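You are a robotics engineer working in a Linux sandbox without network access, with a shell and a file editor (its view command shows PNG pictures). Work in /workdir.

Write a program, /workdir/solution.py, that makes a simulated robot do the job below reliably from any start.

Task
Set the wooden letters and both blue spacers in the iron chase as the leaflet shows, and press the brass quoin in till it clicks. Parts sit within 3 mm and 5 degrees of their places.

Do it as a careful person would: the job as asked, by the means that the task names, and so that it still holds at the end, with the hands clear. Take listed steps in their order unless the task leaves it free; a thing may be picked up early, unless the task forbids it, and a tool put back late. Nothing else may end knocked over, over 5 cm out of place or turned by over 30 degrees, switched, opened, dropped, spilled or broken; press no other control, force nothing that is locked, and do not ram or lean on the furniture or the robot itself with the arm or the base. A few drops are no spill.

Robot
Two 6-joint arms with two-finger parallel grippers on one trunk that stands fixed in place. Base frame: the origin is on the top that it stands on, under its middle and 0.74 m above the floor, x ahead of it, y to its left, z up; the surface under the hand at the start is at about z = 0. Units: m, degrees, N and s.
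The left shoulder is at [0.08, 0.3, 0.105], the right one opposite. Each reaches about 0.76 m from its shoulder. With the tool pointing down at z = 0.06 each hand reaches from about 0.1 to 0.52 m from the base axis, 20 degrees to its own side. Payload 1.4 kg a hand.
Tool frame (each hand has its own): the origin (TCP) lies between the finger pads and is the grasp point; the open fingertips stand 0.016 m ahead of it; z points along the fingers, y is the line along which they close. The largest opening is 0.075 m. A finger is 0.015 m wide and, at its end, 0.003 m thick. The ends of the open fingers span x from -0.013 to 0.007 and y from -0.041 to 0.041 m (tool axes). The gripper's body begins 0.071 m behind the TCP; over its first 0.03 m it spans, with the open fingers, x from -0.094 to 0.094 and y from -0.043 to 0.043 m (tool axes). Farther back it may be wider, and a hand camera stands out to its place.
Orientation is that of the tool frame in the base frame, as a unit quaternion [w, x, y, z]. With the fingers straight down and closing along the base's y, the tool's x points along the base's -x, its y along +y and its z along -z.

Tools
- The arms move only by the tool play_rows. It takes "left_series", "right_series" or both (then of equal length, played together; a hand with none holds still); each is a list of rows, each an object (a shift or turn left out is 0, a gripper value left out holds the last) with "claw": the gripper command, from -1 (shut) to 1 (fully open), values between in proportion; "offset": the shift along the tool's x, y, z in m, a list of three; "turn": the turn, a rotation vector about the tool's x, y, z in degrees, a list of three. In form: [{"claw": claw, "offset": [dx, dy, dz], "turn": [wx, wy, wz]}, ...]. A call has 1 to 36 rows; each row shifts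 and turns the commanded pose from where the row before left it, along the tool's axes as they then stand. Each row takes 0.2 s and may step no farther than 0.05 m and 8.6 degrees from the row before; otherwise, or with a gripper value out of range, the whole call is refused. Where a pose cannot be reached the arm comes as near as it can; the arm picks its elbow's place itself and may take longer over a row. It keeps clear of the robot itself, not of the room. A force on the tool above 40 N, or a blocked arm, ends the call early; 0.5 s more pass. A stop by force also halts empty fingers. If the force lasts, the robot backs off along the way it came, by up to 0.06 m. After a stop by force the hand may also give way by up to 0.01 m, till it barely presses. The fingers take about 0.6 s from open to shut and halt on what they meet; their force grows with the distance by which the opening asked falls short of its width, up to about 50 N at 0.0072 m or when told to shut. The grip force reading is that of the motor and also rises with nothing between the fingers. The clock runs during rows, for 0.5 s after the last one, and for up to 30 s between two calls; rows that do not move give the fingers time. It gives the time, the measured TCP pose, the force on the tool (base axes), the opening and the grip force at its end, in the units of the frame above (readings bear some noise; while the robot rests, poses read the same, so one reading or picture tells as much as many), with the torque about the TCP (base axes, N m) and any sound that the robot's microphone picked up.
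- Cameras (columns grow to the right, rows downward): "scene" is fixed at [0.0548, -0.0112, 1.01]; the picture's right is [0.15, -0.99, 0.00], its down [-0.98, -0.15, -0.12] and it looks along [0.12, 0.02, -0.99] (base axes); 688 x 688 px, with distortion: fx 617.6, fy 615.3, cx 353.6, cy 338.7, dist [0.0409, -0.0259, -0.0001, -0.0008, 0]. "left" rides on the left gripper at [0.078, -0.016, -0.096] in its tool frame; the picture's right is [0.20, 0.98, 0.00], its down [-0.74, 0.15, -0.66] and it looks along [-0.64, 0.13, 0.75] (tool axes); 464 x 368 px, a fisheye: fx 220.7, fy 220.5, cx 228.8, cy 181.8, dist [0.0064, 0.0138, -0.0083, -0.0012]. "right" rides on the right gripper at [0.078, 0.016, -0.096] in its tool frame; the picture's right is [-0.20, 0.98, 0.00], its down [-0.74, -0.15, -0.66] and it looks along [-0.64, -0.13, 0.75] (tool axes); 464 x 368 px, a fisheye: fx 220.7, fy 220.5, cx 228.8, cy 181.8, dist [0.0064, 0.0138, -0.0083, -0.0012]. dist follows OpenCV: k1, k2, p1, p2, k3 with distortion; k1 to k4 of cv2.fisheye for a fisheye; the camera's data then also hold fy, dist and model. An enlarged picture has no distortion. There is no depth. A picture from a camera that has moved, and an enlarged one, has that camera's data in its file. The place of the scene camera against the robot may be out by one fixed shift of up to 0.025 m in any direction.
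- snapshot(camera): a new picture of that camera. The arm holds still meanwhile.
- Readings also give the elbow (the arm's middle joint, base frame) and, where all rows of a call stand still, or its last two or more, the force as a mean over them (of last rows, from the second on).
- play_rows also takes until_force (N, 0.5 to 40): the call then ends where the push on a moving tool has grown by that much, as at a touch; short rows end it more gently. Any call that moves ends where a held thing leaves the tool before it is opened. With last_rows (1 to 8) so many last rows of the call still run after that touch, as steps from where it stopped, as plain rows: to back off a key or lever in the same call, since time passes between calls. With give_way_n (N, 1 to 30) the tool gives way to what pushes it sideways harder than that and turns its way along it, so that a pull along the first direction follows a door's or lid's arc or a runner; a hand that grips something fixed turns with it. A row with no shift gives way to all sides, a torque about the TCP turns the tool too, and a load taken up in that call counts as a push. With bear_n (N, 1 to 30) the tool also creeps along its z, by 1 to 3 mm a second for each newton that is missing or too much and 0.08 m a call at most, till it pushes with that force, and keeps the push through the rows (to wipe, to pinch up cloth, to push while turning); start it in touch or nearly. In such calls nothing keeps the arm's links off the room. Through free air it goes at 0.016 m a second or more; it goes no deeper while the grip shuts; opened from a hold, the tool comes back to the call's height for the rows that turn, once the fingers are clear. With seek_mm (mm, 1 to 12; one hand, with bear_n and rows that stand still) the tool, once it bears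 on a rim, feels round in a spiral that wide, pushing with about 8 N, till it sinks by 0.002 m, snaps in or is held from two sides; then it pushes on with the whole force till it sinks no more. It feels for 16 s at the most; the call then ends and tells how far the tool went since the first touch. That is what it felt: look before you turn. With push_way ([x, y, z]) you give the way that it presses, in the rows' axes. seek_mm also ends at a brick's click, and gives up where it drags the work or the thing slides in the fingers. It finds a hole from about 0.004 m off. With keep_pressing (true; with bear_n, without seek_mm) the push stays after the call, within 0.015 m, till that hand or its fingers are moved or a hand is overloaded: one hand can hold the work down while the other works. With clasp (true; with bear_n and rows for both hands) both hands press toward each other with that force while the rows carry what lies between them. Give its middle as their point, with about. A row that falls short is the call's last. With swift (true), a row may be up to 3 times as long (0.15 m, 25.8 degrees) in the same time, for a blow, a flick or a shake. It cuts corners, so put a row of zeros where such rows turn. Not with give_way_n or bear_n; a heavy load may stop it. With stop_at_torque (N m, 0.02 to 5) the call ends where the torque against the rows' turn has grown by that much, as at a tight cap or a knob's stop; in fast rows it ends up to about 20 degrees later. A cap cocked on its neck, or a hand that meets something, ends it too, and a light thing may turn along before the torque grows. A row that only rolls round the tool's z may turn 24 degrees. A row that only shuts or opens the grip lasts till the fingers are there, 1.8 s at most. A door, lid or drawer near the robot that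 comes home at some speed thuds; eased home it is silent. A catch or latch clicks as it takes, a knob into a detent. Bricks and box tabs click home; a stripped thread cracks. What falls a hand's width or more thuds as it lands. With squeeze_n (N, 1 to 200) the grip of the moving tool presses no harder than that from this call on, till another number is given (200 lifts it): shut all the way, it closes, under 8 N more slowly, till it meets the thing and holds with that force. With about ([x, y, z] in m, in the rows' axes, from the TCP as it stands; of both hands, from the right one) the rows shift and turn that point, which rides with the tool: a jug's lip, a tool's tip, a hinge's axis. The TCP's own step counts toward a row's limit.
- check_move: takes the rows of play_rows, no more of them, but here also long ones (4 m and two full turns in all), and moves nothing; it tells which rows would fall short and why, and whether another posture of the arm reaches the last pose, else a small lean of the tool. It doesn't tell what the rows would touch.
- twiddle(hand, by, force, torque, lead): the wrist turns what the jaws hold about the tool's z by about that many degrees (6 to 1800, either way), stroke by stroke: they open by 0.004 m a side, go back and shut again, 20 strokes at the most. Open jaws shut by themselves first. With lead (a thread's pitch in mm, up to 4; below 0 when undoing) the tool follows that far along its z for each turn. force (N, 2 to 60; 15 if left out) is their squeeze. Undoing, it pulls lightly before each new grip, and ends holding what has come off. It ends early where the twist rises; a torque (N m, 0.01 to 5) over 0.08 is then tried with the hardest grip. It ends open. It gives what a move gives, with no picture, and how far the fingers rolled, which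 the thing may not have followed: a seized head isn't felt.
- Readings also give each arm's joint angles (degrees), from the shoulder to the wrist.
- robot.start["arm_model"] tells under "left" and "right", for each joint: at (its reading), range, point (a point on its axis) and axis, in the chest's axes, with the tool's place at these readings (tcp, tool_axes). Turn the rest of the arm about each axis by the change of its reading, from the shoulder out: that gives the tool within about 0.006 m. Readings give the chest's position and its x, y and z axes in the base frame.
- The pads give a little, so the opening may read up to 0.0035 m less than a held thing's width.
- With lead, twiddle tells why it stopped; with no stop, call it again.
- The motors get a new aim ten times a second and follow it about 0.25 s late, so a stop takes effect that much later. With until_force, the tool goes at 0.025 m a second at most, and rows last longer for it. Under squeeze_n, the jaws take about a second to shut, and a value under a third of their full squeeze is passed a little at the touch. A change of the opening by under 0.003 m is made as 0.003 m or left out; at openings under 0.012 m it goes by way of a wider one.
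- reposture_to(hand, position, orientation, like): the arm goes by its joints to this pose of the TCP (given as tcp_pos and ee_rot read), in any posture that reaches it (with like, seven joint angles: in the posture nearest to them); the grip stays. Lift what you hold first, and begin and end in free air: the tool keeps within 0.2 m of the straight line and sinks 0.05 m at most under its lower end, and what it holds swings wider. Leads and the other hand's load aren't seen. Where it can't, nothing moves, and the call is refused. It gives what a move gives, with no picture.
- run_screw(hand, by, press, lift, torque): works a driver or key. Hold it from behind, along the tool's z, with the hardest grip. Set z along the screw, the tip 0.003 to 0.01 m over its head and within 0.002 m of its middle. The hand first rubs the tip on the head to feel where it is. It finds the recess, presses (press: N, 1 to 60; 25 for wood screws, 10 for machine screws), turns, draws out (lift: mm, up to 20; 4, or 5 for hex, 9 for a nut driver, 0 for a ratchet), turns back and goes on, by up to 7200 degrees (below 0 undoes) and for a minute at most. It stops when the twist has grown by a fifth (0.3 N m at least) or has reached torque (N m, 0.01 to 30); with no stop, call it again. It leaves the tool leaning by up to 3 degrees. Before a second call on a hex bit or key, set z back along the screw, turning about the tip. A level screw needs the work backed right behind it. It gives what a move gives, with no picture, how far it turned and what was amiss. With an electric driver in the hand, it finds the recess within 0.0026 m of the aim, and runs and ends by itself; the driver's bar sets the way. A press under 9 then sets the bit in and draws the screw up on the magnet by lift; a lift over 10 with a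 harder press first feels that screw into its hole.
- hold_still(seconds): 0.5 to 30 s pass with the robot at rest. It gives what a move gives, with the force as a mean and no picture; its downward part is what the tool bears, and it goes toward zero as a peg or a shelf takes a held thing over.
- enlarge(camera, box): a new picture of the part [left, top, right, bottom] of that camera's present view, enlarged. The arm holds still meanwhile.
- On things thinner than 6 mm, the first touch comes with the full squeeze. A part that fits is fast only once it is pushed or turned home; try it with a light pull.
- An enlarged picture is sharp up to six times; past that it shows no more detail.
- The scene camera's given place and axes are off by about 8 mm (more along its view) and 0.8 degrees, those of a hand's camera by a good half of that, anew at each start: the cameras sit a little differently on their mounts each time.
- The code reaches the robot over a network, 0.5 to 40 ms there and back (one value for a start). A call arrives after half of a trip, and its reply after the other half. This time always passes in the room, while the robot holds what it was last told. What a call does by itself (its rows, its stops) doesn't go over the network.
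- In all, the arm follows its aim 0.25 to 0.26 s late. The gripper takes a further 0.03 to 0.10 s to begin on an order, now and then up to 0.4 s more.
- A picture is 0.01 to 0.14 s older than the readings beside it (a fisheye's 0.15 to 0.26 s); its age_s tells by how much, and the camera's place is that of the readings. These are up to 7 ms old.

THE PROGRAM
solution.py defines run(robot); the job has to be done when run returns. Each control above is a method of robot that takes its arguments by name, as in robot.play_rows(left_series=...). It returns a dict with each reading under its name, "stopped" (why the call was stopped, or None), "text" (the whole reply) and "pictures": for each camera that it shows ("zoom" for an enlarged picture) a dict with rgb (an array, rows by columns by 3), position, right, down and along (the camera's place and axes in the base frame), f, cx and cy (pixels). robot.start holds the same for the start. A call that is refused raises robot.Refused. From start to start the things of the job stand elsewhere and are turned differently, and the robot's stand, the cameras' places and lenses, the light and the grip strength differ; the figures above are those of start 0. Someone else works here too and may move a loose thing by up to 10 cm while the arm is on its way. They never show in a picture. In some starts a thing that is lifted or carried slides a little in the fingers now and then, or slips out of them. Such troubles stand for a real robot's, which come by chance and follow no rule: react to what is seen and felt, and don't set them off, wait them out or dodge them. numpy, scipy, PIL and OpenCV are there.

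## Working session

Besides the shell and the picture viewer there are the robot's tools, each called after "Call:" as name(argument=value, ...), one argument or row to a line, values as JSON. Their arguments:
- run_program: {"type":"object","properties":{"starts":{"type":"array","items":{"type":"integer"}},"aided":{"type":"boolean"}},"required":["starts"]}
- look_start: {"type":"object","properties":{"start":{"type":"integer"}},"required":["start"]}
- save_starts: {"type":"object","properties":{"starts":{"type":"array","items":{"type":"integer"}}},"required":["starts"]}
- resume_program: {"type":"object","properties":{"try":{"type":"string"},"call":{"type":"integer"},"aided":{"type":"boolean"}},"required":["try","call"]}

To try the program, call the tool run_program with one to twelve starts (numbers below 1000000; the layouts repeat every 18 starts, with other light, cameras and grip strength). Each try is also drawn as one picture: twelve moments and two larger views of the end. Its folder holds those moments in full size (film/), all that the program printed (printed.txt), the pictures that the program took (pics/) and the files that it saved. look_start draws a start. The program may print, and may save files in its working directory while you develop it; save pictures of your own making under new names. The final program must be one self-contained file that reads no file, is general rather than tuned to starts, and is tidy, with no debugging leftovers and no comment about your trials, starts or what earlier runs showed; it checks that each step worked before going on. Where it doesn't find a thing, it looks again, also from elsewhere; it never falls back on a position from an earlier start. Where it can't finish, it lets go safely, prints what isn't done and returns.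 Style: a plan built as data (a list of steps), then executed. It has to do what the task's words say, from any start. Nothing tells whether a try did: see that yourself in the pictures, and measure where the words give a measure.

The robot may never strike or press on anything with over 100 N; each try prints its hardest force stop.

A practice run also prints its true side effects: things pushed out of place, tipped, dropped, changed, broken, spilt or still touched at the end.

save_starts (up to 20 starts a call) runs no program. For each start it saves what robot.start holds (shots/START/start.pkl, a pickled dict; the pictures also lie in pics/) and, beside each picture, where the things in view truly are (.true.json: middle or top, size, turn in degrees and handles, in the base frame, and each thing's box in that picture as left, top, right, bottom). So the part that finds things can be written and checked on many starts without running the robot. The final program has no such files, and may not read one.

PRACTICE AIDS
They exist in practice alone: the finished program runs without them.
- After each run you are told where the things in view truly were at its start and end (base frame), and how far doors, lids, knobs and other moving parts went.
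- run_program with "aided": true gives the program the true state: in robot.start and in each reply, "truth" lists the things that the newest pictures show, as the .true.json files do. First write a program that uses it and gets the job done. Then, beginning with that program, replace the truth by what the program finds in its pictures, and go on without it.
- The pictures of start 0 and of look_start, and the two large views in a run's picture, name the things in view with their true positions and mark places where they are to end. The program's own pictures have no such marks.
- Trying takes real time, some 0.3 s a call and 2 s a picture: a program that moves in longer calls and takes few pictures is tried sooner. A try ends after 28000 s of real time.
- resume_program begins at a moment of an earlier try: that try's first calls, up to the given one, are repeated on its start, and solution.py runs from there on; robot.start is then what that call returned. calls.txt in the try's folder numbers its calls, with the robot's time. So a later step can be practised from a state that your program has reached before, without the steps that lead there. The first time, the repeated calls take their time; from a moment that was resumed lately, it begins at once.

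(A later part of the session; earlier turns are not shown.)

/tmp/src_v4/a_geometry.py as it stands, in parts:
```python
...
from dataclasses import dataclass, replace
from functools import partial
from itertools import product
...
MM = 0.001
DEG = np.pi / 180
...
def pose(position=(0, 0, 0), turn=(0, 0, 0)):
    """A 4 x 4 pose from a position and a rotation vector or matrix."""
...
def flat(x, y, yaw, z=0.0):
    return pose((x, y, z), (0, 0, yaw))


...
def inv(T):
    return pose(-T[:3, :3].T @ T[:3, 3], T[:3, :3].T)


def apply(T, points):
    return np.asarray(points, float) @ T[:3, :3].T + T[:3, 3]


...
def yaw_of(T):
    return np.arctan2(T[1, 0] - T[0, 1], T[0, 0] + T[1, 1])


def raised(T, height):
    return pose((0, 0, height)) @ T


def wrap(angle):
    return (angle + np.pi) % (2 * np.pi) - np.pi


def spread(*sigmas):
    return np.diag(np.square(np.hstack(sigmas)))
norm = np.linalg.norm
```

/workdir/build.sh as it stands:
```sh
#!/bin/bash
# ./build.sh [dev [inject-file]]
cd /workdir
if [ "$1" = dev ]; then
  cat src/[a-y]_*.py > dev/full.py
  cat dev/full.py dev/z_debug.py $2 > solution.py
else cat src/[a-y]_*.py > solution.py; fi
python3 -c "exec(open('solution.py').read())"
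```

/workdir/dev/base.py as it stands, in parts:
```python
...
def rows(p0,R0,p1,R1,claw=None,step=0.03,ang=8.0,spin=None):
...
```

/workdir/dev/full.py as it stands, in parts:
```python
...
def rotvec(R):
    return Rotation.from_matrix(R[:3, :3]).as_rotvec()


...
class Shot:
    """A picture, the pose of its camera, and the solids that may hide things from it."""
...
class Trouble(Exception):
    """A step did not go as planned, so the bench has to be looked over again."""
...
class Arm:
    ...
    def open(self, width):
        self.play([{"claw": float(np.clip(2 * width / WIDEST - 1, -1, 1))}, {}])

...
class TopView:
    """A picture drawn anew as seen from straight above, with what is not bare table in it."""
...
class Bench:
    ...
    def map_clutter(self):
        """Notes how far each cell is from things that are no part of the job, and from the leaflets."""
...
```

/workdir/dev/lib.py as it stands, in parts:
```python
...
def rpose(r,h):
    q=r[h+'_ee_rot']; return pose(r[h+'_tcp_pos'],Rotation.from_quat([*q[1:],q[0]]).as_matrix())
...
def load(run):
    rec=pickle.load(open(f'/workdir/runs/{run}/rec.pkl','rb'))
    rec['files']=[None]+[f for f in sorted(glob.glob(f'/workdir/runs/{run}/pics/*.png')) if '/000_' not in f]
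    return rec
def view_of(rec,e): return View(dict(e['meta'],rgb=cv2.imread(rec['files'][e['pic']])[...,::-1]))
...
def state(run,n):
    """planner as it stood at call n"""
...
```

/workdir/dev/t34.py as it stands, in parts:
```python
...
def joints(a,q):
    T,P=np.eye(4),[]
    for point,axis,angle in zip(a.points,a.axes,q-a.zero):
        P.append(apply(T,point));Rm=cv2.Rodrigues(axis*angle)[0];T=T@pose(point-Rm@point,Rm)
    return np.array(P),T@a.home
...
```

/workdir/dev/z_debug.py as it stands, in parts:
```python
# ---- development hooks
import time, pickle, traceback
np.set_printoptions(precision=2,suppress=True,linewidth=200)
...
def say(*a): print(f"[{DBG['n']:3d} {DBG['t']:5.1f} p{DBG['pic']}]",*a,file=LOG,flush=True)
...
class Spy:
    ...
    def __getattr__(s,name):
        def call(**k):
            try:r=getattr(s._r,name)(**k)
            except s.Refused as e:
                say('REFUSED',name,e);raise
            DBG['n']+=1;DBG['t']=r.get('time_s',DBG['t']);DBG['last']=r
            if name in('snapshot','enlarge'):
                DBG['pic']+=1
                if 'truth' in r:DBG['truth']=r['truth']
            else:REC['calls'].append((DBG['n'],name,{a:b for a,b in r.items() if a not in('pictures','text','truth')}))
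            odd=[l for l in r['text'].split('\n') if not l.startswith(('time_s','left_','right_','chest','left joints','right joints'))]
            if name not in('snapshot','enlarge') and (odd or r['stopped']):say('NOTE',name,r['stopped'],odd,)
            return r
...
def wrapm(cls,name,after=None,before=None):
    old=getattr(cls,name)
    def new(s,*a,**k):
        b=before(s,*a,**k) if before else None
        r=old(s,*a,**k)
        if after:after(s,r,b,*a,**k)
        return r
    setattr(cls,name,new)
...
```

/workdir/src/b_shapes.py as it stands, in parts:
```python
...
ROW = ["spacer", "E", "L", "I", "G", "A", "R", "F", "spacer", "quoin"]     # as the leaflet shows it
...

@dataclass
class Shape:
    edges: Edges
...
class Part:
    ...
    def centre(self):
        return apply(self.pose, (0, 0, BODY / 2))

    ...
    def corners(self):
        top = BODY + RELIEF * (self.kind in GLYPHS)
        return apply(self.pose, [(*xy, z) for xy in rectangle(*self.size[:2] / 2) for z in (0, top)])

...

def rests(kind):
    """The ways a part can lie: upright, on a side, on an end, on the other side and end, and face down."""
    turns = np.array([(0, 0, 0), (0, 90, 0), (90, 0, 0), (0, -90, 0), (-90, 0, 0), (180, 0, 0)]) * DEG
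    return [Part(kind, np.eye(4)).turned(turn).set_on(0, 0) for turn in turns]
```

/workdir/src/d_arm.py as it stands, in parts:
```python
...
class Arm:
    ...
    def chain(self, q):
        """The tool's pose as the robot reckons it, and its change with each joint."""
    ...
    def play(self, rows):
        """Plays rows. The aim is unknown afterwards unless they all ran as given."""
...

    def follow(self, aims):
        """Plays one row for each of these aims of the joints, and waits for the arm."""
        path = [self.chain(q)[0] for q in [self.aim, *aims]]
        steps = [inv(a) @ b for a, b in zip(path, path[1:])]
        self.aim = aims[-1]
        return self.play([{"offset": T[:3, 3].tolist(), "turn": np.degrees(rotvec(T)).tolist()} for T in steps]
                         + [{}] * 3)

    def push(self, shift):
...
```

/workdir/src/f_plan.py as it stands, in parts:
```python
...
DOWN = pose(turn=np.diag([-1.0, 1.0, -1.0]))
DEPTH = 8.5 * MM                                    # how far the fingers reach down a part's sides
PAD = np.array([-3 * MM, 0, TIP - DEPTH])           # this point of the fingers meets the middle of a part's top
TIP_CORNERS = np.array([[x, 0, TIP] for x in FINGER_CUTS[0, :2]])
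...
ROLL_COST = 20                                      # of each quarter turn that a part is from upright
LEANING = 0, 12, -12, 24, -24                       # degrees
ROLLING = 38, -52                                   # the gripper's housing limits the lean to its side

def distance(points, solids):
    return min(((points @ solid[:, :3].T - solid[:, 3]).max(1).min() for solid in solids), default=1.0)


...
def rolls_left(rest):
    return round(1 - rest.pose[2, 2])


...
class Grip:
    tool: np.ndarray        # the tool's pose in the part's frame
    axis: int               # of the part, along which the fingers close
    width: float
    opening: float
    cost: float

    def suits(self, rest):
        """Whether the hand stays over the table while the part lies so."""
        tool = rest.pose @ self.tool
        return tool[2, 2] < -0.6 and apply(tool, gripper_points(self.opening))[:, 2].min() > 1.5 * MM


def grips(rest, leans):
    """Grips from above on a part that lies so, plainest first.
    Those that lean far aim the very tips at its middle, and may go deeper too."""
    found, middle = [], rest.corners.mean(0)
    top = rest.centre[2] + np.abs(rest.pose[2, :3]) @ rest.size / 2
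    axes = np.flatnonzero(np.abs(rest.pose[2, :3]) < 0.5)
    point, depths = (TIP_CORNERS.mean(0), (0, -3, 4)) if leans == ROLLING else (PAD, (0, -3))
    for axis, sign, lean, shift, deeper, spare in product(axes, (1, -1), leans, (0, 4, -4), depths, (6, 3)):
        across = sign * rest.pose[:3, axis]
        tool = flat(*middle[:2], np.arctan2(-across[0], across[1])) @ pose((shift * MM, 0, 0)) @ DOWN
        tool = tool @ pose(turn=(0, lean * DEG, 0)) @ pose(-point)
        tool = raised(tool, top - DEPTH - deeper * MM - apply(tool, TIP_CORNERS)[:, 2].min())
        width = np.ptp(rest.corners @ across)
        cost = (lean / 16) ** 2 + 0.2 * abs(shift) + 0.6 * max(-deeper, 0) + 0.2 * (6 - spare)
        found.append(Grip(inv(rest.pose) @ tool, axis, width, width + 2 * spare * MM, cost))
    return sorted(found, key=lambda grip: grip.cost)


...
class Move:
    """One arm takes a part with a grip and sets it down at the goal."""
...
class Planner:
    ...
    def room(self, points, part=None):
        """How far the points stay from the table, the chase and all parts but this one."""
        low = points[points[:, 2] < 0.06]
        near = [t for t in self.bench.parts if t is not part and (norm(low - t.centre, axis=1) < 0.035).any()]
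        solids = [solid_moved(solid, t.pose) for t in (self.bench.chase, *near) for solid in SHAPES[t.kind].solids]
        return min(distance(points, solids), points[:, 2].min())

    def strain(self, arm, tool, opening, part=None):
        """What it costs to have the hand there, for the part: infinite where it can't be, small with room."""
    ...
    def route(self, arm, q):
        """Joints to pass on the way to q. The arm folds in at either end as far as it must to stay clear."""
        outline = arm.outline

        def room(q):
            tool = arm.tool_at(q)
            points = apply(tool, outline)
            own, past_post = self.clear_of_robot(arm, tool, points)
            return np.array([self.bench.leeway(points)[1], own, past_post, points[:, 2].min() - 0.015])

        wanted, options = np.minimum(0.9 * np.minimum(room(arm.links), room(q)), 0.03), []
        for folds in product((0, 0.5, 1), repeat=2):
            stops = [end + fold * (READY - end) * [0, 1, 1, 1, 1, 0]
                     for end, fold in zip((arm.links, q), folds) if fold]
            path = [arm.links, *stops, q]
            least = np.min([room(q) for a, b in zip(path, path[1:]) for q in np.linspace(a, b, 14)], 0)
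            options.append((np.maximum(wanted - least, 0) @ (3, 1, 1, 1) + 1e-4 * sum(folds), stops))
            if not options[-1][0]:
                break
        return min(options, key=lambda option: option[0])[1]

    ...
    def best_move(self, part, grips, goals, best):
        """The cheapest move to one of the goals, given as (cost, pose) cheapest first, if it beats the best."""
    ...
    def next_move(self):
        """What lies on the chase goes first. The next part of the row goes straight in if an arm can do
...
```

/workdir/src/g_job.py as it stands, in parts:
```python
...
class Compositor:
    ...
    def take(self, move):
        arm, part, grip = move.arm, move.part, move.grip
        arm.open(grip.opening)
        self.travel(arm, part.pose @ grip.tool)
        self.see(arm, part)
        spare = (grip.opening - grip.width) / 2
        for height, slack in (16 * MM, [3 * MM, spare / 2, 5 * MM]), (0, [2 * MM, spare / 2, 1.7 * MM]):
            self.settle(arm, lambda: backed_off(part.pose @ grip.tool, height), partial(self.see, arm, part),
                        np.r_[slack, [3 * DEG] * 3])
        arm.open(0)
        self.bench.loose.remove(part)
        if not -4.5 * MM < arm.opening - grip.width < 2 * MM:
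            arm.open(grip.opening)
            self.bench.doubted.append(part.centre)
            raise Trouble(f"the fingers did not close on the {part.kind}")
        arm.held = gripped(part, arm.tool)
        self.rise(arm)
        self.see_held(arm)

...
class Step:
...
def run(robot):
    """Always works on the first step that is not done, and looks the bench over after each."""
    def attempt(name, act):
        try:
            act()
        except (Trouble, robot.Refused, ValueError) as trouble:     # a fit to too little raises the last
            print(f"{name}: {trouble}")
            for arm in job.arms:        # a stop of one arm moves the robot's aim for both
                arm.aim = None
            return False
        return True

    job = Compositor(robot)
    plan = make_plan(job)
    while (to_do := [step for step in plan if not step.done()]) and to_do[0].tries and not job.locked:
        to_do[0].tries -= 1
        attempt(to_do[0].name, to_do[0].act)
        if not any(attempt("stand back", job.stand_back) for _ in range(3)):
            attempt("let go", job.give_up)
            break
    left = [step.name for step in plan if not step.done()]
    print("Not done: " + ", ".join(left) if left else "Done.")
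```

```bash
cd /workdir && python3 - <<'EOF'
def sub(path, old, new):
    s = open(path).read()
    assert s.count(old) == 1, (path, old, s.count(old))
    open(path, 'w').write(s.replace(old, new))
s=open('src/f_plan.py').read()
a=s.index('LEANING = 0');b=s.index('def distance(')
s=s[:a]+'''
# Families of grips: the point of the fingers that is aimed at the part, then the hand's leans and skews
# in degrees, and its shifts and added depths in mm. The gripper's housing limits the lean to its side.
PLAIN = PAD, (0, 12, -12, 24, -24), (0,), (0, 4, -4), (0, -3)
ROLLING = TIP_CORNERS.mean(0), (38, -52), (0,), (0, 4, -4), (0, -3, 4)
CRAMPED = PAD, (0, 12, -12, 24, -24, 36, -36, -48), (0, 15, -15, 30, -30), (8, -8), (0, -3)


'''+s[b:]
a=s.index('    width: float\n');b=s.index('    opening: float')
s=s[:a]+'''    width: float            # of the part along that axis
    span: float             # and as the fingers meet it, which is more if they come askew
'''+s[b:]
a=s.index('def grips(');b=s.index('@dataclass\nclass Move')
s=s[:a]+'''def grips(rest, *families):
    """Grips from above on a part that lies so, plainest first."""
    found, middle = [], rest.corners.mean(0)
    top = rest.centre[2] + np.abs(rest.pose[2, :3]) @ rest.size / 2
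    axes = np.flatnonzero(np.abs(rest.pose[2, :3]) < 0.5)
    for (point, *choices), axis, sign in product(families, axes, (1, -1)):
        x, y, _ = sign * rest.pose[:3, axis]
        for lean, skew, shift, deeper, spare in product(*choices, (6, 3)):
            tool = flat(*middle[:2], np.arctan2(-x, y) + skew * DEG) @ pose((shift * MM, 0, 0)) @ DOWN
            tool = tool @ pose(turn=(0, lean * DEG, 0)) @ pose(-point)
            tool = raised(tool, top - DEPTH - deeper * MM - apply(tool, TIP_CORNERS)[:, 2].min())
            width, span = np.ptp(rest.corners @ np.c_[rest.pose[:3, axis], tool[:3, 1]], axis=0)
            cost = (lean / 16) ** 2 + (skew / 8) ** 2 + (shift / 4.2) ** 4 + 0.6 * max(-deeper, 0) + 0.2 * (6 - spare)
            found.append(Grip(inv(rest.pose) @ tool, axis, width, span, span + 2 * spare * MM, cost))
    return sorted(found, key=lambda grip: grip.cost)


@cache
def seating_grips(kind):
    """In the chase the fingers close across the rails; in the quoin's tight place they must not stand out."""
    return [grip for grip in grips(rests(kind)[0], PLAIN) if grip.axis == 1][:4 if kind == "quoin" else None]


@cache
def ways_on(rest):
    """How a part may lie after its next move, with the grips for that: rolled towards upright, or as it does."""
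    rolling = [grip for grip in grips(rest, ROLLING) if grip.suits(rest)] if rolls_left(rest) else []
    ways = [(after, [grip for grip in rolling if grip.suits(after)])
            for after in rests(rest.kind) if rolls_left(after) == rolls_left(rest) - 1]
    return [way for way in ways if way[1]] + [(rest, grips(rest, PLAIN, CRAMPED))]


'''+s[b:]
open('src/f_plan.py','w').write(s)
sub('src/a_geometry.py','from functools import partial','from functools import cache, partial')
sub('src/b_shapes.py','def rests(kind):','@cache\ndef rests(kind):')
sub('src/g_job.py','spare = (grip.opening - grip.width) / 2','spare = (grip.opening - grip.span) / 2')
sub('src/g_job.py','if not -4.5 * MM < arm.opening - grip.width < 2 * MM:','if not grip.width - 4.5 * MM < arm.opening < grip.span + 2 * MM:')
sub('src/a_geometry.py','''def wrap(angle):
    return (angle + np.pi) % (2 * np.pi) - np.pi


''','')
EOF
sed -i 's/^import time, pickle, traceback/import time, pickle, traceback\ndef wrap(a): return (a+np.pi)%(2*np.pi)-np.pi/' dev/z_debug.py
echo 'def wrap(a): return (a+np.pi)%(2*np.pi)-np.pi' >> dev/lib.py
cat > dev/inj_cramp.py <<'EOF'
_nm=Planner.next_move;INJ=dict(done=set())
def _next_move(s):
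    b=s.bench;i=len(b.row)
    if i>=4:INJ['job'].locked=True;raise Trouble('enough')
    if i in INJ['done']:return _nm(s)
    INJ['done'].add(i);g=np.random.default_rng(int(abs(b.chase.pose[:2,3].sum())*1e6)+i)
    part=[p for p in b.loose if p.kind==ROW[i]][0];rest=rests(part.kind)[0];plain=grips(rest,PLAIN);cr=grips(rest,CRAMPED)
    for _ in range(400):
        side=g.choice([-1,1]);xy=np.array([g.uniform(0.04,0.165),side*g.uniform(0.15,0.34)])
        T=flat(*xy+DBG['shift'][:2],g.uniform(0,6.28));p=Part(part.kind,T);t=p.corners-DBG['shift']
        if ((np.abs(t[:,0]-0.06)<0.05)&(np.abs(np.abs(t[:,1])-0.3)<0.115)).any() or any(norm(o.centre-p.centre)<0.07 for o in b.loose if o is not part):continue
        if any(s.strain(a,T@k.tool,k.opening,part)<np.inf for k in plain for a in s.arms):continue
        m=s.best_move(part,cr,[(0,T)],Move(np.inf))
        if m.arm:
            say('INJECT cramp',part.kind,xy*1000,round(yaw_of(T)/DEG),m.arm.side,round(m.cost,1),round(m.grip.cost,1),round((m.grip.span-m.grip.width)*1000));return m
    return _nm(s)
Planner.next_move=_next_move
wrapm(Compositor,'calibrate',before=lambda s:INJ.update(job=s))
EOF
./build.sh dev && awk 'length > 120 {print FILENAME": "FNR": "length}' src/*.py; cat > dev/t52.py <<'EOF'
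exec(open('/workdir/dev/lib.py').read())
job=state('030_start22',225);b=job.bench;P=job.planner
rec=load('030_start22');z=rec['zooms'][-1];A=[Part(*t) for t in z['things'] if t[0]=='A'][0]
b.loose=[p for p in b.loose if p.kind!='A']+[A]
b.top=TopView(Shot(view_of(rec,zz:=[z for z in rec['zooms'] if z.get('overview')][-1]),zz['camera']));b.map_clutter()
t=time.time();m=P.next_move();print(m.cost,m.arm.side,m.grip.cost,m.grip.tool,m.goal[:3,3],time.time()-t)
EOF
python3 dev/t52.py
```

```text
0.0 left 0.0 [[-1.    0.    0.   -0.  ]
 [ 0.    1.    0.    0.  ]
 [ 0.    0.   -1.    0.03]
 [ 0.    0.    0.    1.  ]] [ 0.21 -0.08  0.01] 0.14711976051330566
```

```bash
cd /workdir && sed -i "s/^b.loose=.*/b.row=[];b.loose=[Part(*t) for t in z['things'][1:]];b.extend_row();print(len(b.row))/" dev/t52.py && python3 dev/t52.py
```

```text
5
62.835746240809655 right 21.74136459667011 [[-0.78  0.26 -0.57  0.01]
 [ 0.21  0.97  0.15 -0.  ]
 [ 0.59  0.   -0.81  0.03]
 [ 0.    0.    0.    1.  ]] [0.19 0.11 0.  ] 6.0616209506988525
```

Call:
run_program(
  starts=[22],
  aided=true,
)

```text
start 22: the program ran to its end; ended at 723 s after 481 calls; force stops 0; side effects: none; picture: runs/031_start22/film.png
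truly, at the start (base frame, m): blue spacer middle [0.309, -0.024, 0.01], turned 151.0 degrees; letter e block middle [0.454, 0.184, 0.012], turned 64.0 degrees; letter l block middle [0.13, 0.082, 0.012], turned -93.0 degrees; letter i block middle [0.123, -0.159, 0.012], turned 105.0 degrees; letter g block middle [0.296, 0.154, 0.012], turned -143.0 degrees; letter a block middle [0.201, -0.257, 0.012], turned 3.0 degrees; letter r block middle [0.306, -0.154, 0.012], turned -74.0 degrees; letter f block middle [0.104, 0.004, 0.012], turned -50.0 degrees; blue spacer middle [0.333, -0.233, 0.01], turned 62.0 degrees; spring quoin middle [0.377, -0.096, 0.01], turned -91.0 degrees; bearing cap middle [0.392, 0.32, 0.008], turned -93.0 degrees; paper fence middle [0.377, 0.26, 0.008], turned -90.0 degrees; bearing cap middle [0.392, 0.38, 0.008], turned -93.0 degrees; bearing block middle [0.298, 0.32, 0.018], turned -88.0 degrees; thumb nut middle [0.292, 0.255, 0.008], turned -90.0 degrees; bearing block middle [0.298, 0.38, 0.018], turned -88.0 degrees
truly, at the end (base frame, m): blue spacer middle [0.227, 0.028, 0.016], turned 90.0 degrees; letter e block middle [0.227, 0.006, 0.018], turned -90.0 degrees; letter l block middle [0.227, -0.014, 0.018], turned -90.0 degrees; letter i block middle [0.227, -0.03, 0.018], turned 90.0 degrees; letter g block middle [0.227, -0.05, 0.018], turned -90.0 degrees; letter a block middle [0.227, -0.078, 0.018], turned -90.0 degrees; letter r block middle [0.227, -0.105, 0.018], turned -90.0 degrees; letter f block middle [0.227, -0.127, 0.018], turned -91.0 degrees; blue spacer middle [0.227, -0.147, 0.016], turned 89.0 degrees; spring quoin middle [0.227, -0.169, 0.016], turned -91.0 degrees; bearing block middle [0.206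, 0.38, 0.018], turned -92.0 degrees; bearing block middle [0.298, 0.38, 0.018], turned -88.0 degrees; bearing block middle [0.206, 0.32, 0.018], turned -92.0 degrees; bearing block middle [0.298, 0.32, 0.018], turned -88.0 degrees; bearing cap middle [0.392, 0.38, 0.008], turned -93.0 degrees; thumb nut middle [0.207, 0.255, 0.008], turned -90.0 degrees
set the I in place 4: the right arm stopped: stopped in row 8 (right hand): the held thing left the tool; the commanded pose is now the measured one
Done.
```

```bash
cd /workdir && ./build.sh dev dev/inj_cramp.py
```

```text
(no output)
```

Call:
run_program(
  starts=[24,25,27,28],
  aided=true,
)

```text
start 24: the program ran to its end; ended at 676 s after 389 calls; force stops 0; side effects: none; picture: runs/032_start24/film.png
truly, at the start (base frame, m): blue spacer middle [0.388, 0.019, 0.01], turned 19.0 degrees; letter e block middle [0.233, -0.163, 0.012], turned 48.0 degrees; letter l block middle [0.324, 0.196, 0.012], turned -38.0 degrees; letter i block middle [0.355, -0.108, 0.012], turned -151.0 degrees; letter g block middle [0.399, 0.111, 0.012], turned -71.0 degrees; letter a block middle [0.171, -0.015, 0.012], turned -23.0 degrees; letter r block middle [0.29, -0.207, 0.012], turned 70.0 degrees; letter f block middle [0.373, 0.281, 0.012], turned 19.0 degrees; blue spacer middle [0.44, -0.072, 0.01], turned 82.0 degrees; spring quoin middle [0.28, -0.27, 0.01], turned -164.0 degrees; paper fence middle [0.427, 0.36, 0.008], turned -90.0 degrees; thumb nut middle [0.342, 0.355, 0.008], turned -90.0 degrees; bearing block middle [0.348, 0.42, 0.018], turned -88.0 degrees; bearing cap middle [0.442, 0.42, 0.008], turned -93.0 degrees; thumb nut middle [0.257, 0.355, 0.008], turned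 -90.0 degrees; bearing block middle [0.256, 0.42, 0.018], turned -92.0 degrees
truly, at the end (base frame, m): blue spacer middle [0.144, 0.323, 0.01], turned -130.0 degrees; letter e block middle [0.277, 0.106, 0.018], turned -91.0 degrees; letter l block middle [0.277, 0.085, 0.018], turned -91.0 degrees; letter i block middle [0.277, 0.065, 0.018], turned -91.0 degrees; letter g block middle [0.399, 0.111, 0.012], turned -71.0 degrees; letter a block middle [0.171, -0.015, 0.012], turned -23.0 degrees; letter r block middle [0.29, -0.207, 0.012], turned 70.0 degrees; letter f block middle [0.373, 0.281, 0.012], turned 19.0 degrees; blue spacer middle [0.277, 0.128, 0.016], turned 90.0 degrees; spring quoin middle [0.28, -0.27, 0.01], turned -164.0 degrees; bearing block middle [0.256, 0.48, 0.018], turned -92.0 degrees; bearing block middle [0.256, 0.42, 0.018], turned -92.0 degrees; bearing block middle [0.348, 0.48, 0.018], turned -88.0 degrees; bearing block middle [0.348, 0.42, 0.018], turned -88.0 degrees; thumb nut middle [0.257, 0.355, 0.008], turned -90.0 degrees; thumb nut middle [0.342, 0.355, 0.008], turned -90.0 degrees
set the spacer in place 1: the spacer is not where it was
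set the E in place 2: the E has shifted in the fingers
set the I in place 4: the right arm stopped: out of reach
set the G in place 5: enough
Not done: set the G in place 5, set the A in place 6, set the R in place 7, set the F in place 8, set the spacer in place 9, set the quoin in place 10

start 25: the program ran to its end; ended at 644 s after 362 calls; force stops 0; side effects: none; picture: runs/032_start25/film.png
truly, at the start (base frame, m): blue spacer middle [0.302, 0.012, 0.01], turned -76.0 degrees; letter e block middle [0.276, 0.255, 0.012], turned -119.0 degrees; letter l block middle [0.273, -0.299, 0.012], turned -76.0 degrees; letter i block middle [0.335, 0.341, 0.012], turned 131.0 degrees; letter g block middle [0.396, 0.244, 0.012], turned 114.0 degrees; letter a block middle [0.343, -0.182, 0.012], turned 48.0 degrees; letter r block middle [0.353, 0.157, 0.012], turned -6.0 degrees; letter f block middle [0.389, 0.071, 0.012], turned 158.0 degrees; blue spacer middle [0.361, 0.017, 0.01], turned 116.0 degrees; spring quoin middle [0.288, -0.108, 0.01], turned -111.0 degrees; paper fence middle [0.377, 0.41, 0.008], turned -90.0 degrees; thumb nut middle [0.292, 0.405, 0.008], turned -90.0 degrees; bearing cap middle [0.392, 0.47, 0.008], turned -93.0 degrees; bearing block middle [0.298, 0.47, 0.018], turned -88.0 degrees; thumb nut middle [0.207, 0.405, 0.008], turned -90.0 degrees; bearing cap middle [0.392, 0.53, 0.008], turned -93.0 degrees
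truly, at the end (base frame, m): blue spacer middle [0.227, 0.178, 0.016], turned -90.0 degrees; letter e block middle [0.227, 0.156, 0.018], turned -90.0 degrees; letter l block middle [0.227, 0.134, 0.018], turned -91.0 degrees; letter i block middle [0.227, 0.115, 0.018], turned 89.0 degrees; letter g block middle [0.396, 0.244, 0.012], turned 114.0 degrees; letter a block middle [0.343, -0.182, 0.012], turned 48.0 degrees; letter r block middle [0.353, 0.157, 0.012], turned -6.0 degrees; letter f block middle [0.389, 0.071, 0.012], turned 158.0 degrees; blue spacer middle [0.108, 0.083, 0.01], turned -131.0 degrees; spring quoin middle [0.288, -0.108, 0.01], turned -111.0 degrees; bearing block middle [0.298, 0.47, 0.018], turned -88.0 degrees; thumb nut middle [0.207, 0.405, 0.008], turned -90.0 degrees; thumb nut middle [0.292, 0.405, 0.008], turned -90.0 degrees; bearing cap middle [0.392, 0.47, 0.008], turned -93.0 degrees; paper fence middle [0.377, 0.41, 0.008], turned -90.0 degrees; leaflet middle [0.591, 0.68, 0.133], turned -90.0 degrees
set the spacer in place 1: the left arm stopped: out of reach
set the E in place 2: the E has shifted in the fingers
set the L in place 3: the left hand did not get to its place
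set the L in place 3: the L is not where it was
set the I in place 4: the I did not get down to the table
set the G in place 5: enough
Not done: set the G in place 5, set the A in place 6, set the R in place 7, set the F in place 8, set the spacer in place 9, set the quoin in place 10

start 27: the program ran to its end; ended at 543 s after 287 calls; force stops 0; side effects: none; picture: runs/032_start27/film.png
truly, at the start (base frame, m): blue spacer middle [0.407, -0.009, 0.01], turned -130.0 degrees; letter e block middle [0.129, -0.082, 0.012], turned -138.0 degrees; letter l block middle [0.177, 0.086, 0.012], turned 10.0 degrees; letter i block middle [0.091, 0.127, 0.012], turned 146.0 degrees; letter g block middle [0.336, 0.226, 0.012], turned -170.0 degrees; letter a block middle [0.359, 0.119, 0.012], turned 126.0 degrees; letter r block middle [0.229, -0.219, 0.012], turned 150.0 degrees; letter f block middle [0.2, 0.007, 0.012], turned -19.0 degrees; blue spacer middle [0.174, -0.155, 0.01], turned -173.0 degrees; spring quoin middle [0.26, -0.317, 0.01], turned -19.0 degrees; paper fence middle [0.427, 0.36, 0.008], turned -90.0 degrees; thumb nut middle [0.342, 0.355, 0.008], turned -90.0 degrees; bearing block middle [0.348, 0.42, 0.018], turned -88.0 degrees; bearing cap middle [0.442, 0.42, 0.008], turned -93.0 degrees; thumb nut middle [0.257, 0.355, 0.008], turned -90.0 degrees; bearing block middle [0.256, 0.42, 0.018], turned -92.0 degrees
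truly, at the end (base frame, m): blue spacer middle [0.277, 0.128, 0.016], turned -90.0 degrees; letter e block middle [0.277, 0.106, 0.018], turned -90.0 degrees; letter l block middle [0.277, 0.085, 0.018], turned -90.0 degrees; letter i block middle [0.093, 0.104, 0.012], turned -113.0 degrees; letter g block middle [0.336, 0.226, 0.012], turned -170.0 degrees; letter a block middle [0.359, 0.119, 0.012], turned 126.0 degrees; letter r block middle [0.229, -0.219, 0.012], turned 150.0 degrees; letter f block middle [0.2, 0.007, 0.012], turned -19.0 degrees; blue spacer middle [0.104, -0.005, 0.01], turned 103.0 degrees; spring quoin middle [0.26, -0.317, 0.01], turned -19.0 degrees; thumb nut middle [0.257, 0.355, 0.008], turned -90.0 degrees; bearing block middle [0.256, 0.42, 0.018], turned -92.0 degrees; thumb nut middle [0.342, 0.355, 0.008], turned -90.0 degrees; bearing block middle [0.348, 0.42, 0.018], turned -88.0 degrees; bearing block middle [0.256, 0.48, 0.018], turned -92.0 degrees; paper fence middle [0.427, 0.36, 0.008], turned -90.0 degrees
set the spacer in place 1: the right arm stopped: out of reach
set the E in place 2: the right arm stopped: out of reach
set the I in place 4: the I has shifted in the fingers
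stand back: the left arm stopped: out of reach
stand back: the left arm stopped: out of reach
stand back: the left arm stopped: out of reach
Not done: set the I in place 4, set the G in place 5, set the A in place 6, set the R in place 7, set the F in place 8, set the spacer in place 9, set the quoin in place 10, press the quoin in

start 28: the program ran to its end; ended at 739 s after 407 calls; force stops 0; side effects: none; picture: runs/032_start28/film.png
truly, at the start (base frame, m): blue spacer middle [0.312, 0.128, 0.01], turned -25.0 degrees; letter e block middle [0.109, -0.062, 0.012], turned -56.0 degrees; letter l block middle [0.374, -0.214, 0.012], turned -173.0 degrees; letter i block middle [0.216, -0.201, 0.012], turned 148.0 degrees; letter g block middle [0.374, 0.215, 0.012], turned -51.0 degrees; letter a block middle [0.177, 0.15, 0.012], turned 10.0 degrees; letter r block middle [0.354, -0.071, 0.012], turned 154.0 degrees; letter f block middle [0.176, -0.081, 0.012], turned -155.0 degrees; blue spacer middle [0.282, -0.025, 0.01], turned 109.0 degrees; spring quoin middle [0.165, -0.201, 0.01], turned -134.0 degrees; paper fence middle [0.377, 0.31, 0.008], turned -90.0 degrees; bearing cap middle [0.392, 0.37, 0.008], turned -93.0 degrees; thumb nut middle [0.292, 0.305, 0.008], turned -90.0 degrees; bearing block middle [0.298, 0.37, 0.018], turned -88.0 degrees; bearing cap middle [0.392, 0.43, 0.008], turned -93.0 degrees; bearing block middle [0.298, 0.43, 0.018], turned -88.0 degrees
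truly, at the end (base frame, m): blue spacer middle [0.227, 0.078, 0.016], turned -90.0 degrees; letter e block middle [0.227, 0.056, 0.018], turned -90.0 degrees; letter l block middle [0.227, 0.035, 0.018], turned -90.0 degrees; letter i block middle [0.227, 0.015, 0.018], turned 90.0 degrees; letter g block middle [0.374, 0.215, 0.012], turned -51.0 degrees; letter a block middle [0.177, 0.15, 0.012], turned 10.0 degrees; letter r block middle [0.354, -0.071, 0.012], turned 154.0 degrees; letter f block middle [0.176, -0.081, 0.012], turned -155.0 degrees; blue spacer middle [0.282, -0.025, 0.01], turned 109.0 degrees; spring quoin middle [0.143, -0.251, 0.01], turned -137.0 degrees; bearing block middle [0.206, 0.43, 0.018], turned -92.0 degrees; bearing block middle [0.206, 0.37, 0.018], turned -92.0 degrees; bearing block middle [0.298, 0.37, 0.018], turned -88.0 degrees; thumb nut middle [0.207, 0.305, 0.008], turned -90.0 degrees; thumb nut middle [0.292, 0.305, 0.008], turned -90.0 degrees; bearing cap middle [0.392, 0.37, 0.008], turned -93.0 degrees
set the spacer in place 1: the spacer has shifted in the fingers
set the L in place 3: the L has shifted in the fingers
set the G in place 5: enough
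Not done: set the G in place 5, set the A in place 6, set the R in place 7, set the F in place 8, set the spacer in place 9, set the quoin in place 10
```

```bash
cd /workdir && for d in runs/032_start*; do echo "== $d"; grep -hE "TROUBLE|INJECT|Traceback|NOTE|REFUSED|Error|PLAN.*stopover" $d/dbg.txt | sed -E 's/ up \[.*//; s/ +/ /g' | cut -c1-250; done
```

```text
== runs/032_start24
[ 54 73.9 p36] INJECT cramp spacer [145.14 325.74] -130 left 67.1 17.2 0
[ 83 138.6 p46] TROUBLE the spacer is not where it was
[125 195.9 p63] INJECT cramp E [ 147.45 -286.16] -163 right 69.9 32.9 6
[136 225.1 p67] TROUBLE the E has shifted in the fingers
[148 246.2 p70] PLAN 1 E stopover left cost 0.01 0.0 w 22 from [173.97 -96.23 0. ] 109 to [ 174. -100. 0.] 0
[203 333.9 p91] INJECT cramp L [ 135.71 -233.45] -134 left 50.7 21.7 4
[239 427.7 p106] PLAN 2 L stopover left cost 56.28 26.28 w 36 from [ 148.94 -239.29 0. ] -129 to [ 170. -104. 0.] -90
[294 518.3 p128] INJECT cramp I [ 146.2 -336.95] 102 right 44.7 21.7 9
[309 557.4 p133] NOTE play_rows None ["right hand out of reach, approached as far as the arm can: row 6 (row 6: the arm would meet the robot's body; short by 0.006 m and 0.0 degrees)"]
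[309 557.4 p133] TROUBLE the right arm stopped: out of reach
[323 583.6 p136] PLAN 3 I stopover left cost 2.4 2.25 w 12 from [ 98.97 -78.53 0. ] 72 to [ 172. -100. 0.] 90
[387 675.3 p162] TROUBLE enough
== runs/032_start25
[ 57 69.0 p39] INJECT cramp spacer [150.75 288.68] -128 left 52.1 20.7 9
[ 69 111.7 p43] NOTE play_rows None ["left hand out of reach, approached as far as the arm can: row 16 (row 16: the arm would meet the robot's body; short by 0.006 m and 2.0 degrees)"]
[ 69 111.7 p43] TROUBLE the left arm stopped: out of reach
[116 180.2 p60] INJECT cramp E [143.72 312.77] -30 left 60.4 32.3 6
[133 216.1 p67] TROUBLE the E has shifted in the fingers
[184 299.1 p85] INJECT cramp L [ 147.43 -260.16] -158 left 36.6 26.3 4
[208 349.0 p95] TROUBLE the left hand did not get to its place
[210 352.3 p95] NOTE play_rows None ['left hand out of reach, approached as far as the arm can: row 4 (row 4: joint 4 at its end (1 is at the shoulder); short by 0.011 m and 0.0 degrees)']
[210 352.3 p95] TROUBLE the left arm stopped: out of reach
[237 411.1 p104] TROUBLE the L is not where it was
[238 412.6 p104] NOTE play_rows None ['left hand out of reach, approached as far as the arm can: row 4 (row 4: joint 4 at its end (1 is at the shoulder); short by 0.009 m and 0.0 degrees)']
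[238 412.6 p104] TROUBLE the left arm stopped: out of reach
[280 477.4 p122] INJECT cramp I [ 137.6 -244.31] 59 left 54.6 28.1 2
[298 538.3 p129] TROUBLE the I did not get down to the table
[360 643.7 p152] TROUBLE enough
== runs/032_start27
[ 56 69.0 p38] INJECT cramp spacer [ 149.18 -339.6 ] -77 right 51.8 20.7 9
[ 70 121.2 p43] NOTE play_rows None ["right hand out of reach, approached as far as the arm can: row 5 (row 5: the arm would meet the robot's body; short by 0.009 m and 0.0 degrees)"]
[ 70 121.2 p43] TROUBLE the right arm stopped: out of reach
[119 194.8 p60] INJECT cramp E [ 143.35 -269.43] 40 right 78.4 18.9 4
[132 241.3 p64] NOTE play_rows None ["right hand out of reach, approached as far as the arm can: row 6 (row 6: the arm would meet the robot's body; short by 0.007 m and 1.0 degrees)"]
[132 241.3 p64] TROUBLE the right arm stopped: out of reach
[182 315.5 p82] INJECT cramp L [140.76 242.49] -33 right 45.2 16.0 0
[208 386.9 p92] PLAN 2 L stopover right cost 54.83 16.01 w 36 from [146.26 235.04 0. ] -31 to [146. 70. 0.] -30
[263 475.3 p114] INJECT cramp I [138.9 247.22] -39 left 80.4 21.3 2
[275 527.0 p118] TROUBLE the I has shifted in the fingers
[278 532.3 p118] NOTE play_rows None ["left hand out of reach, approached as far as the arm can: row 9 (row 9: the arm would meet the robot's body; short by 0.004 m and 7.0 degrees)"]
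[278 532.3 p118] TROUBLE the left arm stopped: out of reach
[281 536.4 p118] NOTE play_rows None ["left hand out of reach, approached as far as the arm can: row 3 (row 3: the arm would meet the robot's body; short by 0.002 m and 5.0 degrees)"]
[281 536.4 p118] TROUBLE the left arm stopped: out of reach
[284 540.4 p118] NOTE play_rows None ["left hand out of reach, approached as far as the arm can: row 3 (row 3: the arm would meet the robot's body; short by 0.002 m and 5.0 degrees)"]
[284 540.4 p118] TROUBLE the left arm stopped: out of reach
[285 541.1 p118] NOTE play_rows None ["left hand out of reach, approached as far as the arm can: row 1 (row 1: the arm would meet the robot's body; short by 0.004 m and 0.0 degrees)"]
== runs/032_start28
[ 59 72.2 p41] INJECT cramp spacer [ 144.66 -315.1 ] -174 right 66.1 32.9 6
[ 70 101.5 p45] TROUBLE the spacer has shifted in the fingers
[120 173.6 p63] INJECT cramp E [ 163.01 -300.73] -49 right 49.1 34.1 15
[178 292.3 p86] PLAN 1 E stopover right cost 49.04 22.34 w 22 from [ 169.62 -297.51 0. ] -50 to [360. 18. 0.] -150
[233 387.9 p107] INJECT cramp L [ 64.97 164.48] -47 right 48.9 22.3 4
[244 433.6 p111] TROUBLE the L has shifted in the fingers
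[295 516.6 p129] PLAN 3 I stopover right cost 34.64 0.0 w 36 from [ 216.75 -193.54 5.9 ] 148 to [319. 100.66 5.9 ] -60
[341 639.7 p146] PLAN 3 I stopover right cost 15.01 8.26 w 36 from [318.13 100.19 5.9 ] 120 to [360. 18. 0.] -90
[405 738.2 p172] TROUBLE enough
```

```bash
cd /workdir && sed -n '/INJECT cramp I/,$p' runs/032_start27/dbg.txt | cut -c1-200; tail -16 runs/032_start27/calls.txt | cut -c1-150; python3 - <<'EOF'
exec(open('/workdir/dev/lib.py').read())
rec=load('032_start27')
for n,name,r in rec['calls'][-14:]:print(n,name,r['left_tcp_pos'],r['left_joint angles'],rpose(r,'left')[:3,2],r['left_width'])
EOF
```

```text
[263 475.3 p114] INJECT cramp I [138.9  247.22] -39 left 80.4 21.3 2
[264 506.3 p114]   open 43.8 43.9 0.0
[265 510.4 p114]   via 1
[267 518.5 p114]   go l [ 89.93 124.36  73.  ] miss [-1.   -1.89 -0.38 -0.34  0.11  0.17] F [-0.4, -1.5, 0.8]
[268 518.5 p115]   locate l 0.9 [-1.05 -0.42  0.23 -0.09  0.31 -0.1 ]
[268 518.5 p115]   see I [-0.05  0.02  0.    0.    0.   -0.09]
[269 520.9 p115]   go l [ 89.88 124.4   47.03] miss [-0.23 -0.18 -0.02  0.2   0.07 -0.18] F [1.1, -0.2, 2.3]
[270 520.9 p116]   locate l 0.9 [-0.53 -0.33 -0.11 -0.05  0.18 -0.11]
[270 520.9 p116]   see I [-0.09  0.05  0.    0.    0.    0.08]
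[271 523.1 p116]   go l [ 89.79 124.44  31.03] miss [-0.18 -0.13 -0.22  0.19  0.18 -0.19] F [0.1, -0.9, 1.7]
[272 523.1 p117]   locate l 0.83 [-0.47 -0.32  0.   -0.05  0.1  -0.08]
[272 523.1 p117]   see I [-0.04  0.01  0.    0.    0.   -0.48]
[273 524.6 p117]   open 0 36.3 53.0
[274 527.0 p117]   go l [ 89.16 123.99  75.57] miss [ 1.64 -0.46 -1.77 -0.07 -0.1   0.54] F [-1.2, 0.6, -2.6]
[275 527.0 p118]   locate l 0.94 [ 0.09 -0.18  0.34 -0.09 -0.04 -0.  ]
[275 527.0 p118] TROUBLE the I has shifted in the fingers
[276 528.0 p118]   open 0 36.3 53.2
[277 529.7 p118]   via 1
[278 532.3 p118] NOTE play_rows None ["left hand out of reach, approached as far as the arm can: row 9 (row 9: the arm would meet the robot's body; short by 0.004 m and 7.0 degrees)"]
[278 532.3 p118] TROUBLE the left arm stopped: out of reach
[279 533.2 p118]   open 0 36.3 53.3
[281 536.4 p118] NOTE play_rows None ["left hand out of reach, approached as far as the arm can: row 3 (row 3: the arm would meet the robot's body; short by 0.002 m and 5.0 degrees)"]
[281 536.4 p118] TROUBLE the left arm stopped: out of reach
[282 537.3 p118]   open 0 36.3 53.0
[284 540.4 p118] NOTE play_rows None ["left hand out of reach, approached as far as the arm can: row 3 (row 3: the arm would meet the robot's body; short by 0.002 m and 5.0 degrees)"]
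[284 540.4 p118] TROUBLE the left arm stopped: out of reach
[285 541.1 p118] NOTE play_rows None ["left hand out of reach, approached as far as the arm can: row 1 (row 1: the arm would meet the robot's body; short by 0.004 m and 0.0 degrees)"]
[286 542.2 p118]   open 48.3 48.300000000000004 0.0
[287 543.0 p118] END 572 219 MB 188
272 523.1 s snapshot
273 524.6 s play_rows
274 527.0 s play_rows
275 527.0 s snapshot
276 528.0 s play_rows
277 529.7 s reposture_to
278 532.3 s play_rows
279 533.2 s play_rows
280 535.0 s reposture_to
281 536.4 s play_rows
282 537.3 s play_rows
283 539.1 s reposture_to
284 540.4 s play_rows
285 541.1 s play_rows
286 542.2 s play_rows
287 543.0 s reposture_to
273 play_rows [0.0751, 0.1227, 0.0331] [121.5, -16.8, 0.0, 148.0, 52.3, 113.6, -75.5] [ 0.37 -0.16 -0.91] 0.0363
274 play_rows [0.078, 0.122, 0.0772] [120.5, -21.5, 0.0, 140.3, 64.5, 113.7, -75.8] [ 0.37 -0.16 -0.91] 0.0363
276 play_rows [0.078, 0.1219, 0.0773] [120.5, -21.5, 0.0, 140.2, 64.5, 113.7, -75.8] [ 0.37 -0.16 -0.91] 0.0363
277 reposture_to [0.0775, 0.1216, 0.0772] [120.6, -21.5, 0.0, 140.2, 64.4, 113.6, -75.8] [ 0.37 -0.16 -0.91] 0.0363
278 play_rows [0.0913, 0.114, 0.0953] [105.7, -14.5, 0.0, 128.0, 66.6, 107.8, -44.8] [ 0.29 -0.08 -0.95] 0.0363
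279 play_rows [0.0912, 0.1145, 0.0953] [105.6, -14.4, 0.0, 127.9, 66.7, 107.7, -44.4] [ 0.29 -0.08 -0.95] 0.0363
280 reposture_to [0.091, 0.114, 0.0954] [105.7, -14.5, 0.0, 127.9, 66.7, 107.8, -44.4] [ 0.29 -0.08 -0.95] 0.0363
281 play_rows [0.0912, 0.1145, 0.0948] [105.6, -14.2, 0.0, 127.9, 66.8, 107.7, -44.4] [ 0.3  -0.07 -0.95] 0.0363
282 play_rows [0.0912, 0.1144, 0.0949] [105.6, -14.2, 0.0, 127.9, 66.8, 107.7, -44.4] [ 0.3  -0.07 -0.95] 0.0363
283 reposture_to [0.091, 0.114, 0.0949] [105.7, -14.2, 0.0, 127.9, 66.7, 107.7, -44.4] [ 0.3  -0.08 -0.95] 0.0363
284 play_rows [0.0912, 0.1151, 0.0944] [105.6, -14.0, 0.0, 127.8, 67.0, 107.7, -44.2] [ 0.3  -0.07 -0.95] 0.0363
285 play_rows [0.0911, 0.115, 0.0943] [105.6, -14.0, 0.0, 127.8, 67.0, 107.7, -44.1] [ 0.3  -0.07 -0.95] 0.0363
286 play_rows [0.091, 0.1149, 0.0944] [105.6, -14.0, 0.0, 127.8, 67.0, 107.7, -44.1] [ 0.3  -0.07 -0.95] 0.0483
287 reposture_to [0.0909, 0.1147, 0.0944] [105.7, -14.0, 0.0, 127.8, 66.9, 107.7, -44.2] [ 0.3  -0.07 -0.95] 0.0483
```

```bash
cd /workdir && python3 - <<'EOF'
import pickle,glob,re,collections
f=glob.glob('runs/*/self.pkl');print(f)
d=pickle.load(open(f[-1],'rb'))
c=collections.Counter(re.sub(r'[\d.]+','#',o['text'])[:330] for o in d['out'])
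for k,v in c.most_common(5):print(v,repr(k))
EOF
```

```text
['runs/025_start13/self.pkl']
287 'every row is in reach'
6 "left hand would fall short: row #, #, #, #, #, #, #, #, #, #, #, #, #, #, #, #, #, #, #, #, #, #, #, #, # (row #: the arm would meet the robot's body; short by # m and # degrees; no clear posture reaches the last pose from here)"
5 "left hand would fall short: row #, #, #, #, #, # (row #: the arm would meet the robot's body; short by # m and # degrees; no clear posture reaches the last pose from here; it does with the tool turned by [-#, #, #] degrees about the base axes)"
5 "left hand would fall short: row #, # (row #: the arm would meet the robot's body; short by # m and # degrees; no clear posture reaches the last pose from here; it does with the tool turned by [#, #, #] degrees about the base axes)"
4 "left hand would fall short: row #, #, # (row #: the arm would meet the robot's body; short by # m and # degrees; no clear posture reaches the last pose from here)"
```

```bash
cd /workdir && python3 - <<'EOF'
def sub(path, old, new):
    s = open(path).read()
    assert s.count(old) == 1, (path, old, s.count(old))
    open(path, 'w').write(s.replace(old, new))
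sub('src/d_arm.py', '''    def follow(self, aims):
        """Plays one row for each of these aims of the joints, and waits for the arm."""
        path = [self.chain(q)[0] for q in [self.aim, *aims]]
        steps = [inv(a) @ b for a, b in zip(path, path[1:])]
        self.aim = aims[-1]
        return self.play([{"offset": T[:3, 3].tolist(), "turn": np.degrees(rotvec(T)).tolist()} for T in steps]
                         + [{}] * 3)
''', '''    def rows(self, aims):
        """One row for each of these aims of the joints."""
        path = [self.chain(q)[0] for q in [self.aim, *aims]]
        steps = [inv(a) @ b for a, b in zip(path, path[1:])]
        return [{"offset": T[:3, 3].tolist(), "turn": np.degrees(rotvec(T)).tolist()} for T in steps]

    def falls_short(self, aims):
        return "fall short" in self.robot.check_move(**{self.side + "_series": self.rows(aims)})["text"]

    def follow(self, aims):
        """Goes through the aims, and waits for the arm."""
        rows, self.aim = self.rows(aims), aims[-1]
        return self.play(rows + [{}] * 3)
''')
sub('src/f_plan.py', '''            path = [arm.links, *stops, q]
            least = np.min([room(q) for a, b in zip(path, path[1:]) for q in np.linspace(a, b, 14)], 0)
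            options.append((np.maximum(wanted - least, 0) @ (3, 1, 1, 1) + 1e-4 * sum(folds), stops))
''', '''            path = np.vstack([np.linspace(a, b, 13)[1:] for a, b in zip([arm.links, *stops], [*stops, q])])
            lacking = np.maximum(wanted - np.min(list(map(room, path)), 0), 0)
            options.append((lacking @ (3, 1, 1, 1) + 0.03 * arm.falls_short(path) + 1e-4 * sum(folds), stops))
''')
sub('src/g_job.py', 'for _ in range(3)):\n            attempt("let go"', 'for _ in range(5)):\n            attempt("let go"')
sub('dev/z_debug.py', """            DBG['n']+=1;DBG['t']""", """            if name=='check_move':
                DBG['n']+=1
                if 'every row' not in r['text']:say('CHECK',r['text'][:30],r['text'][r['text'].find('('):][:70])
                return r
            DBG['n']+=1;DBG['t']""")
EOF
./build.sh dev dev/inj_cramp.py && awk 'length > 120 {print FILENAME": "FNR": "length}' src/*.py
```

```text
(no output)
```

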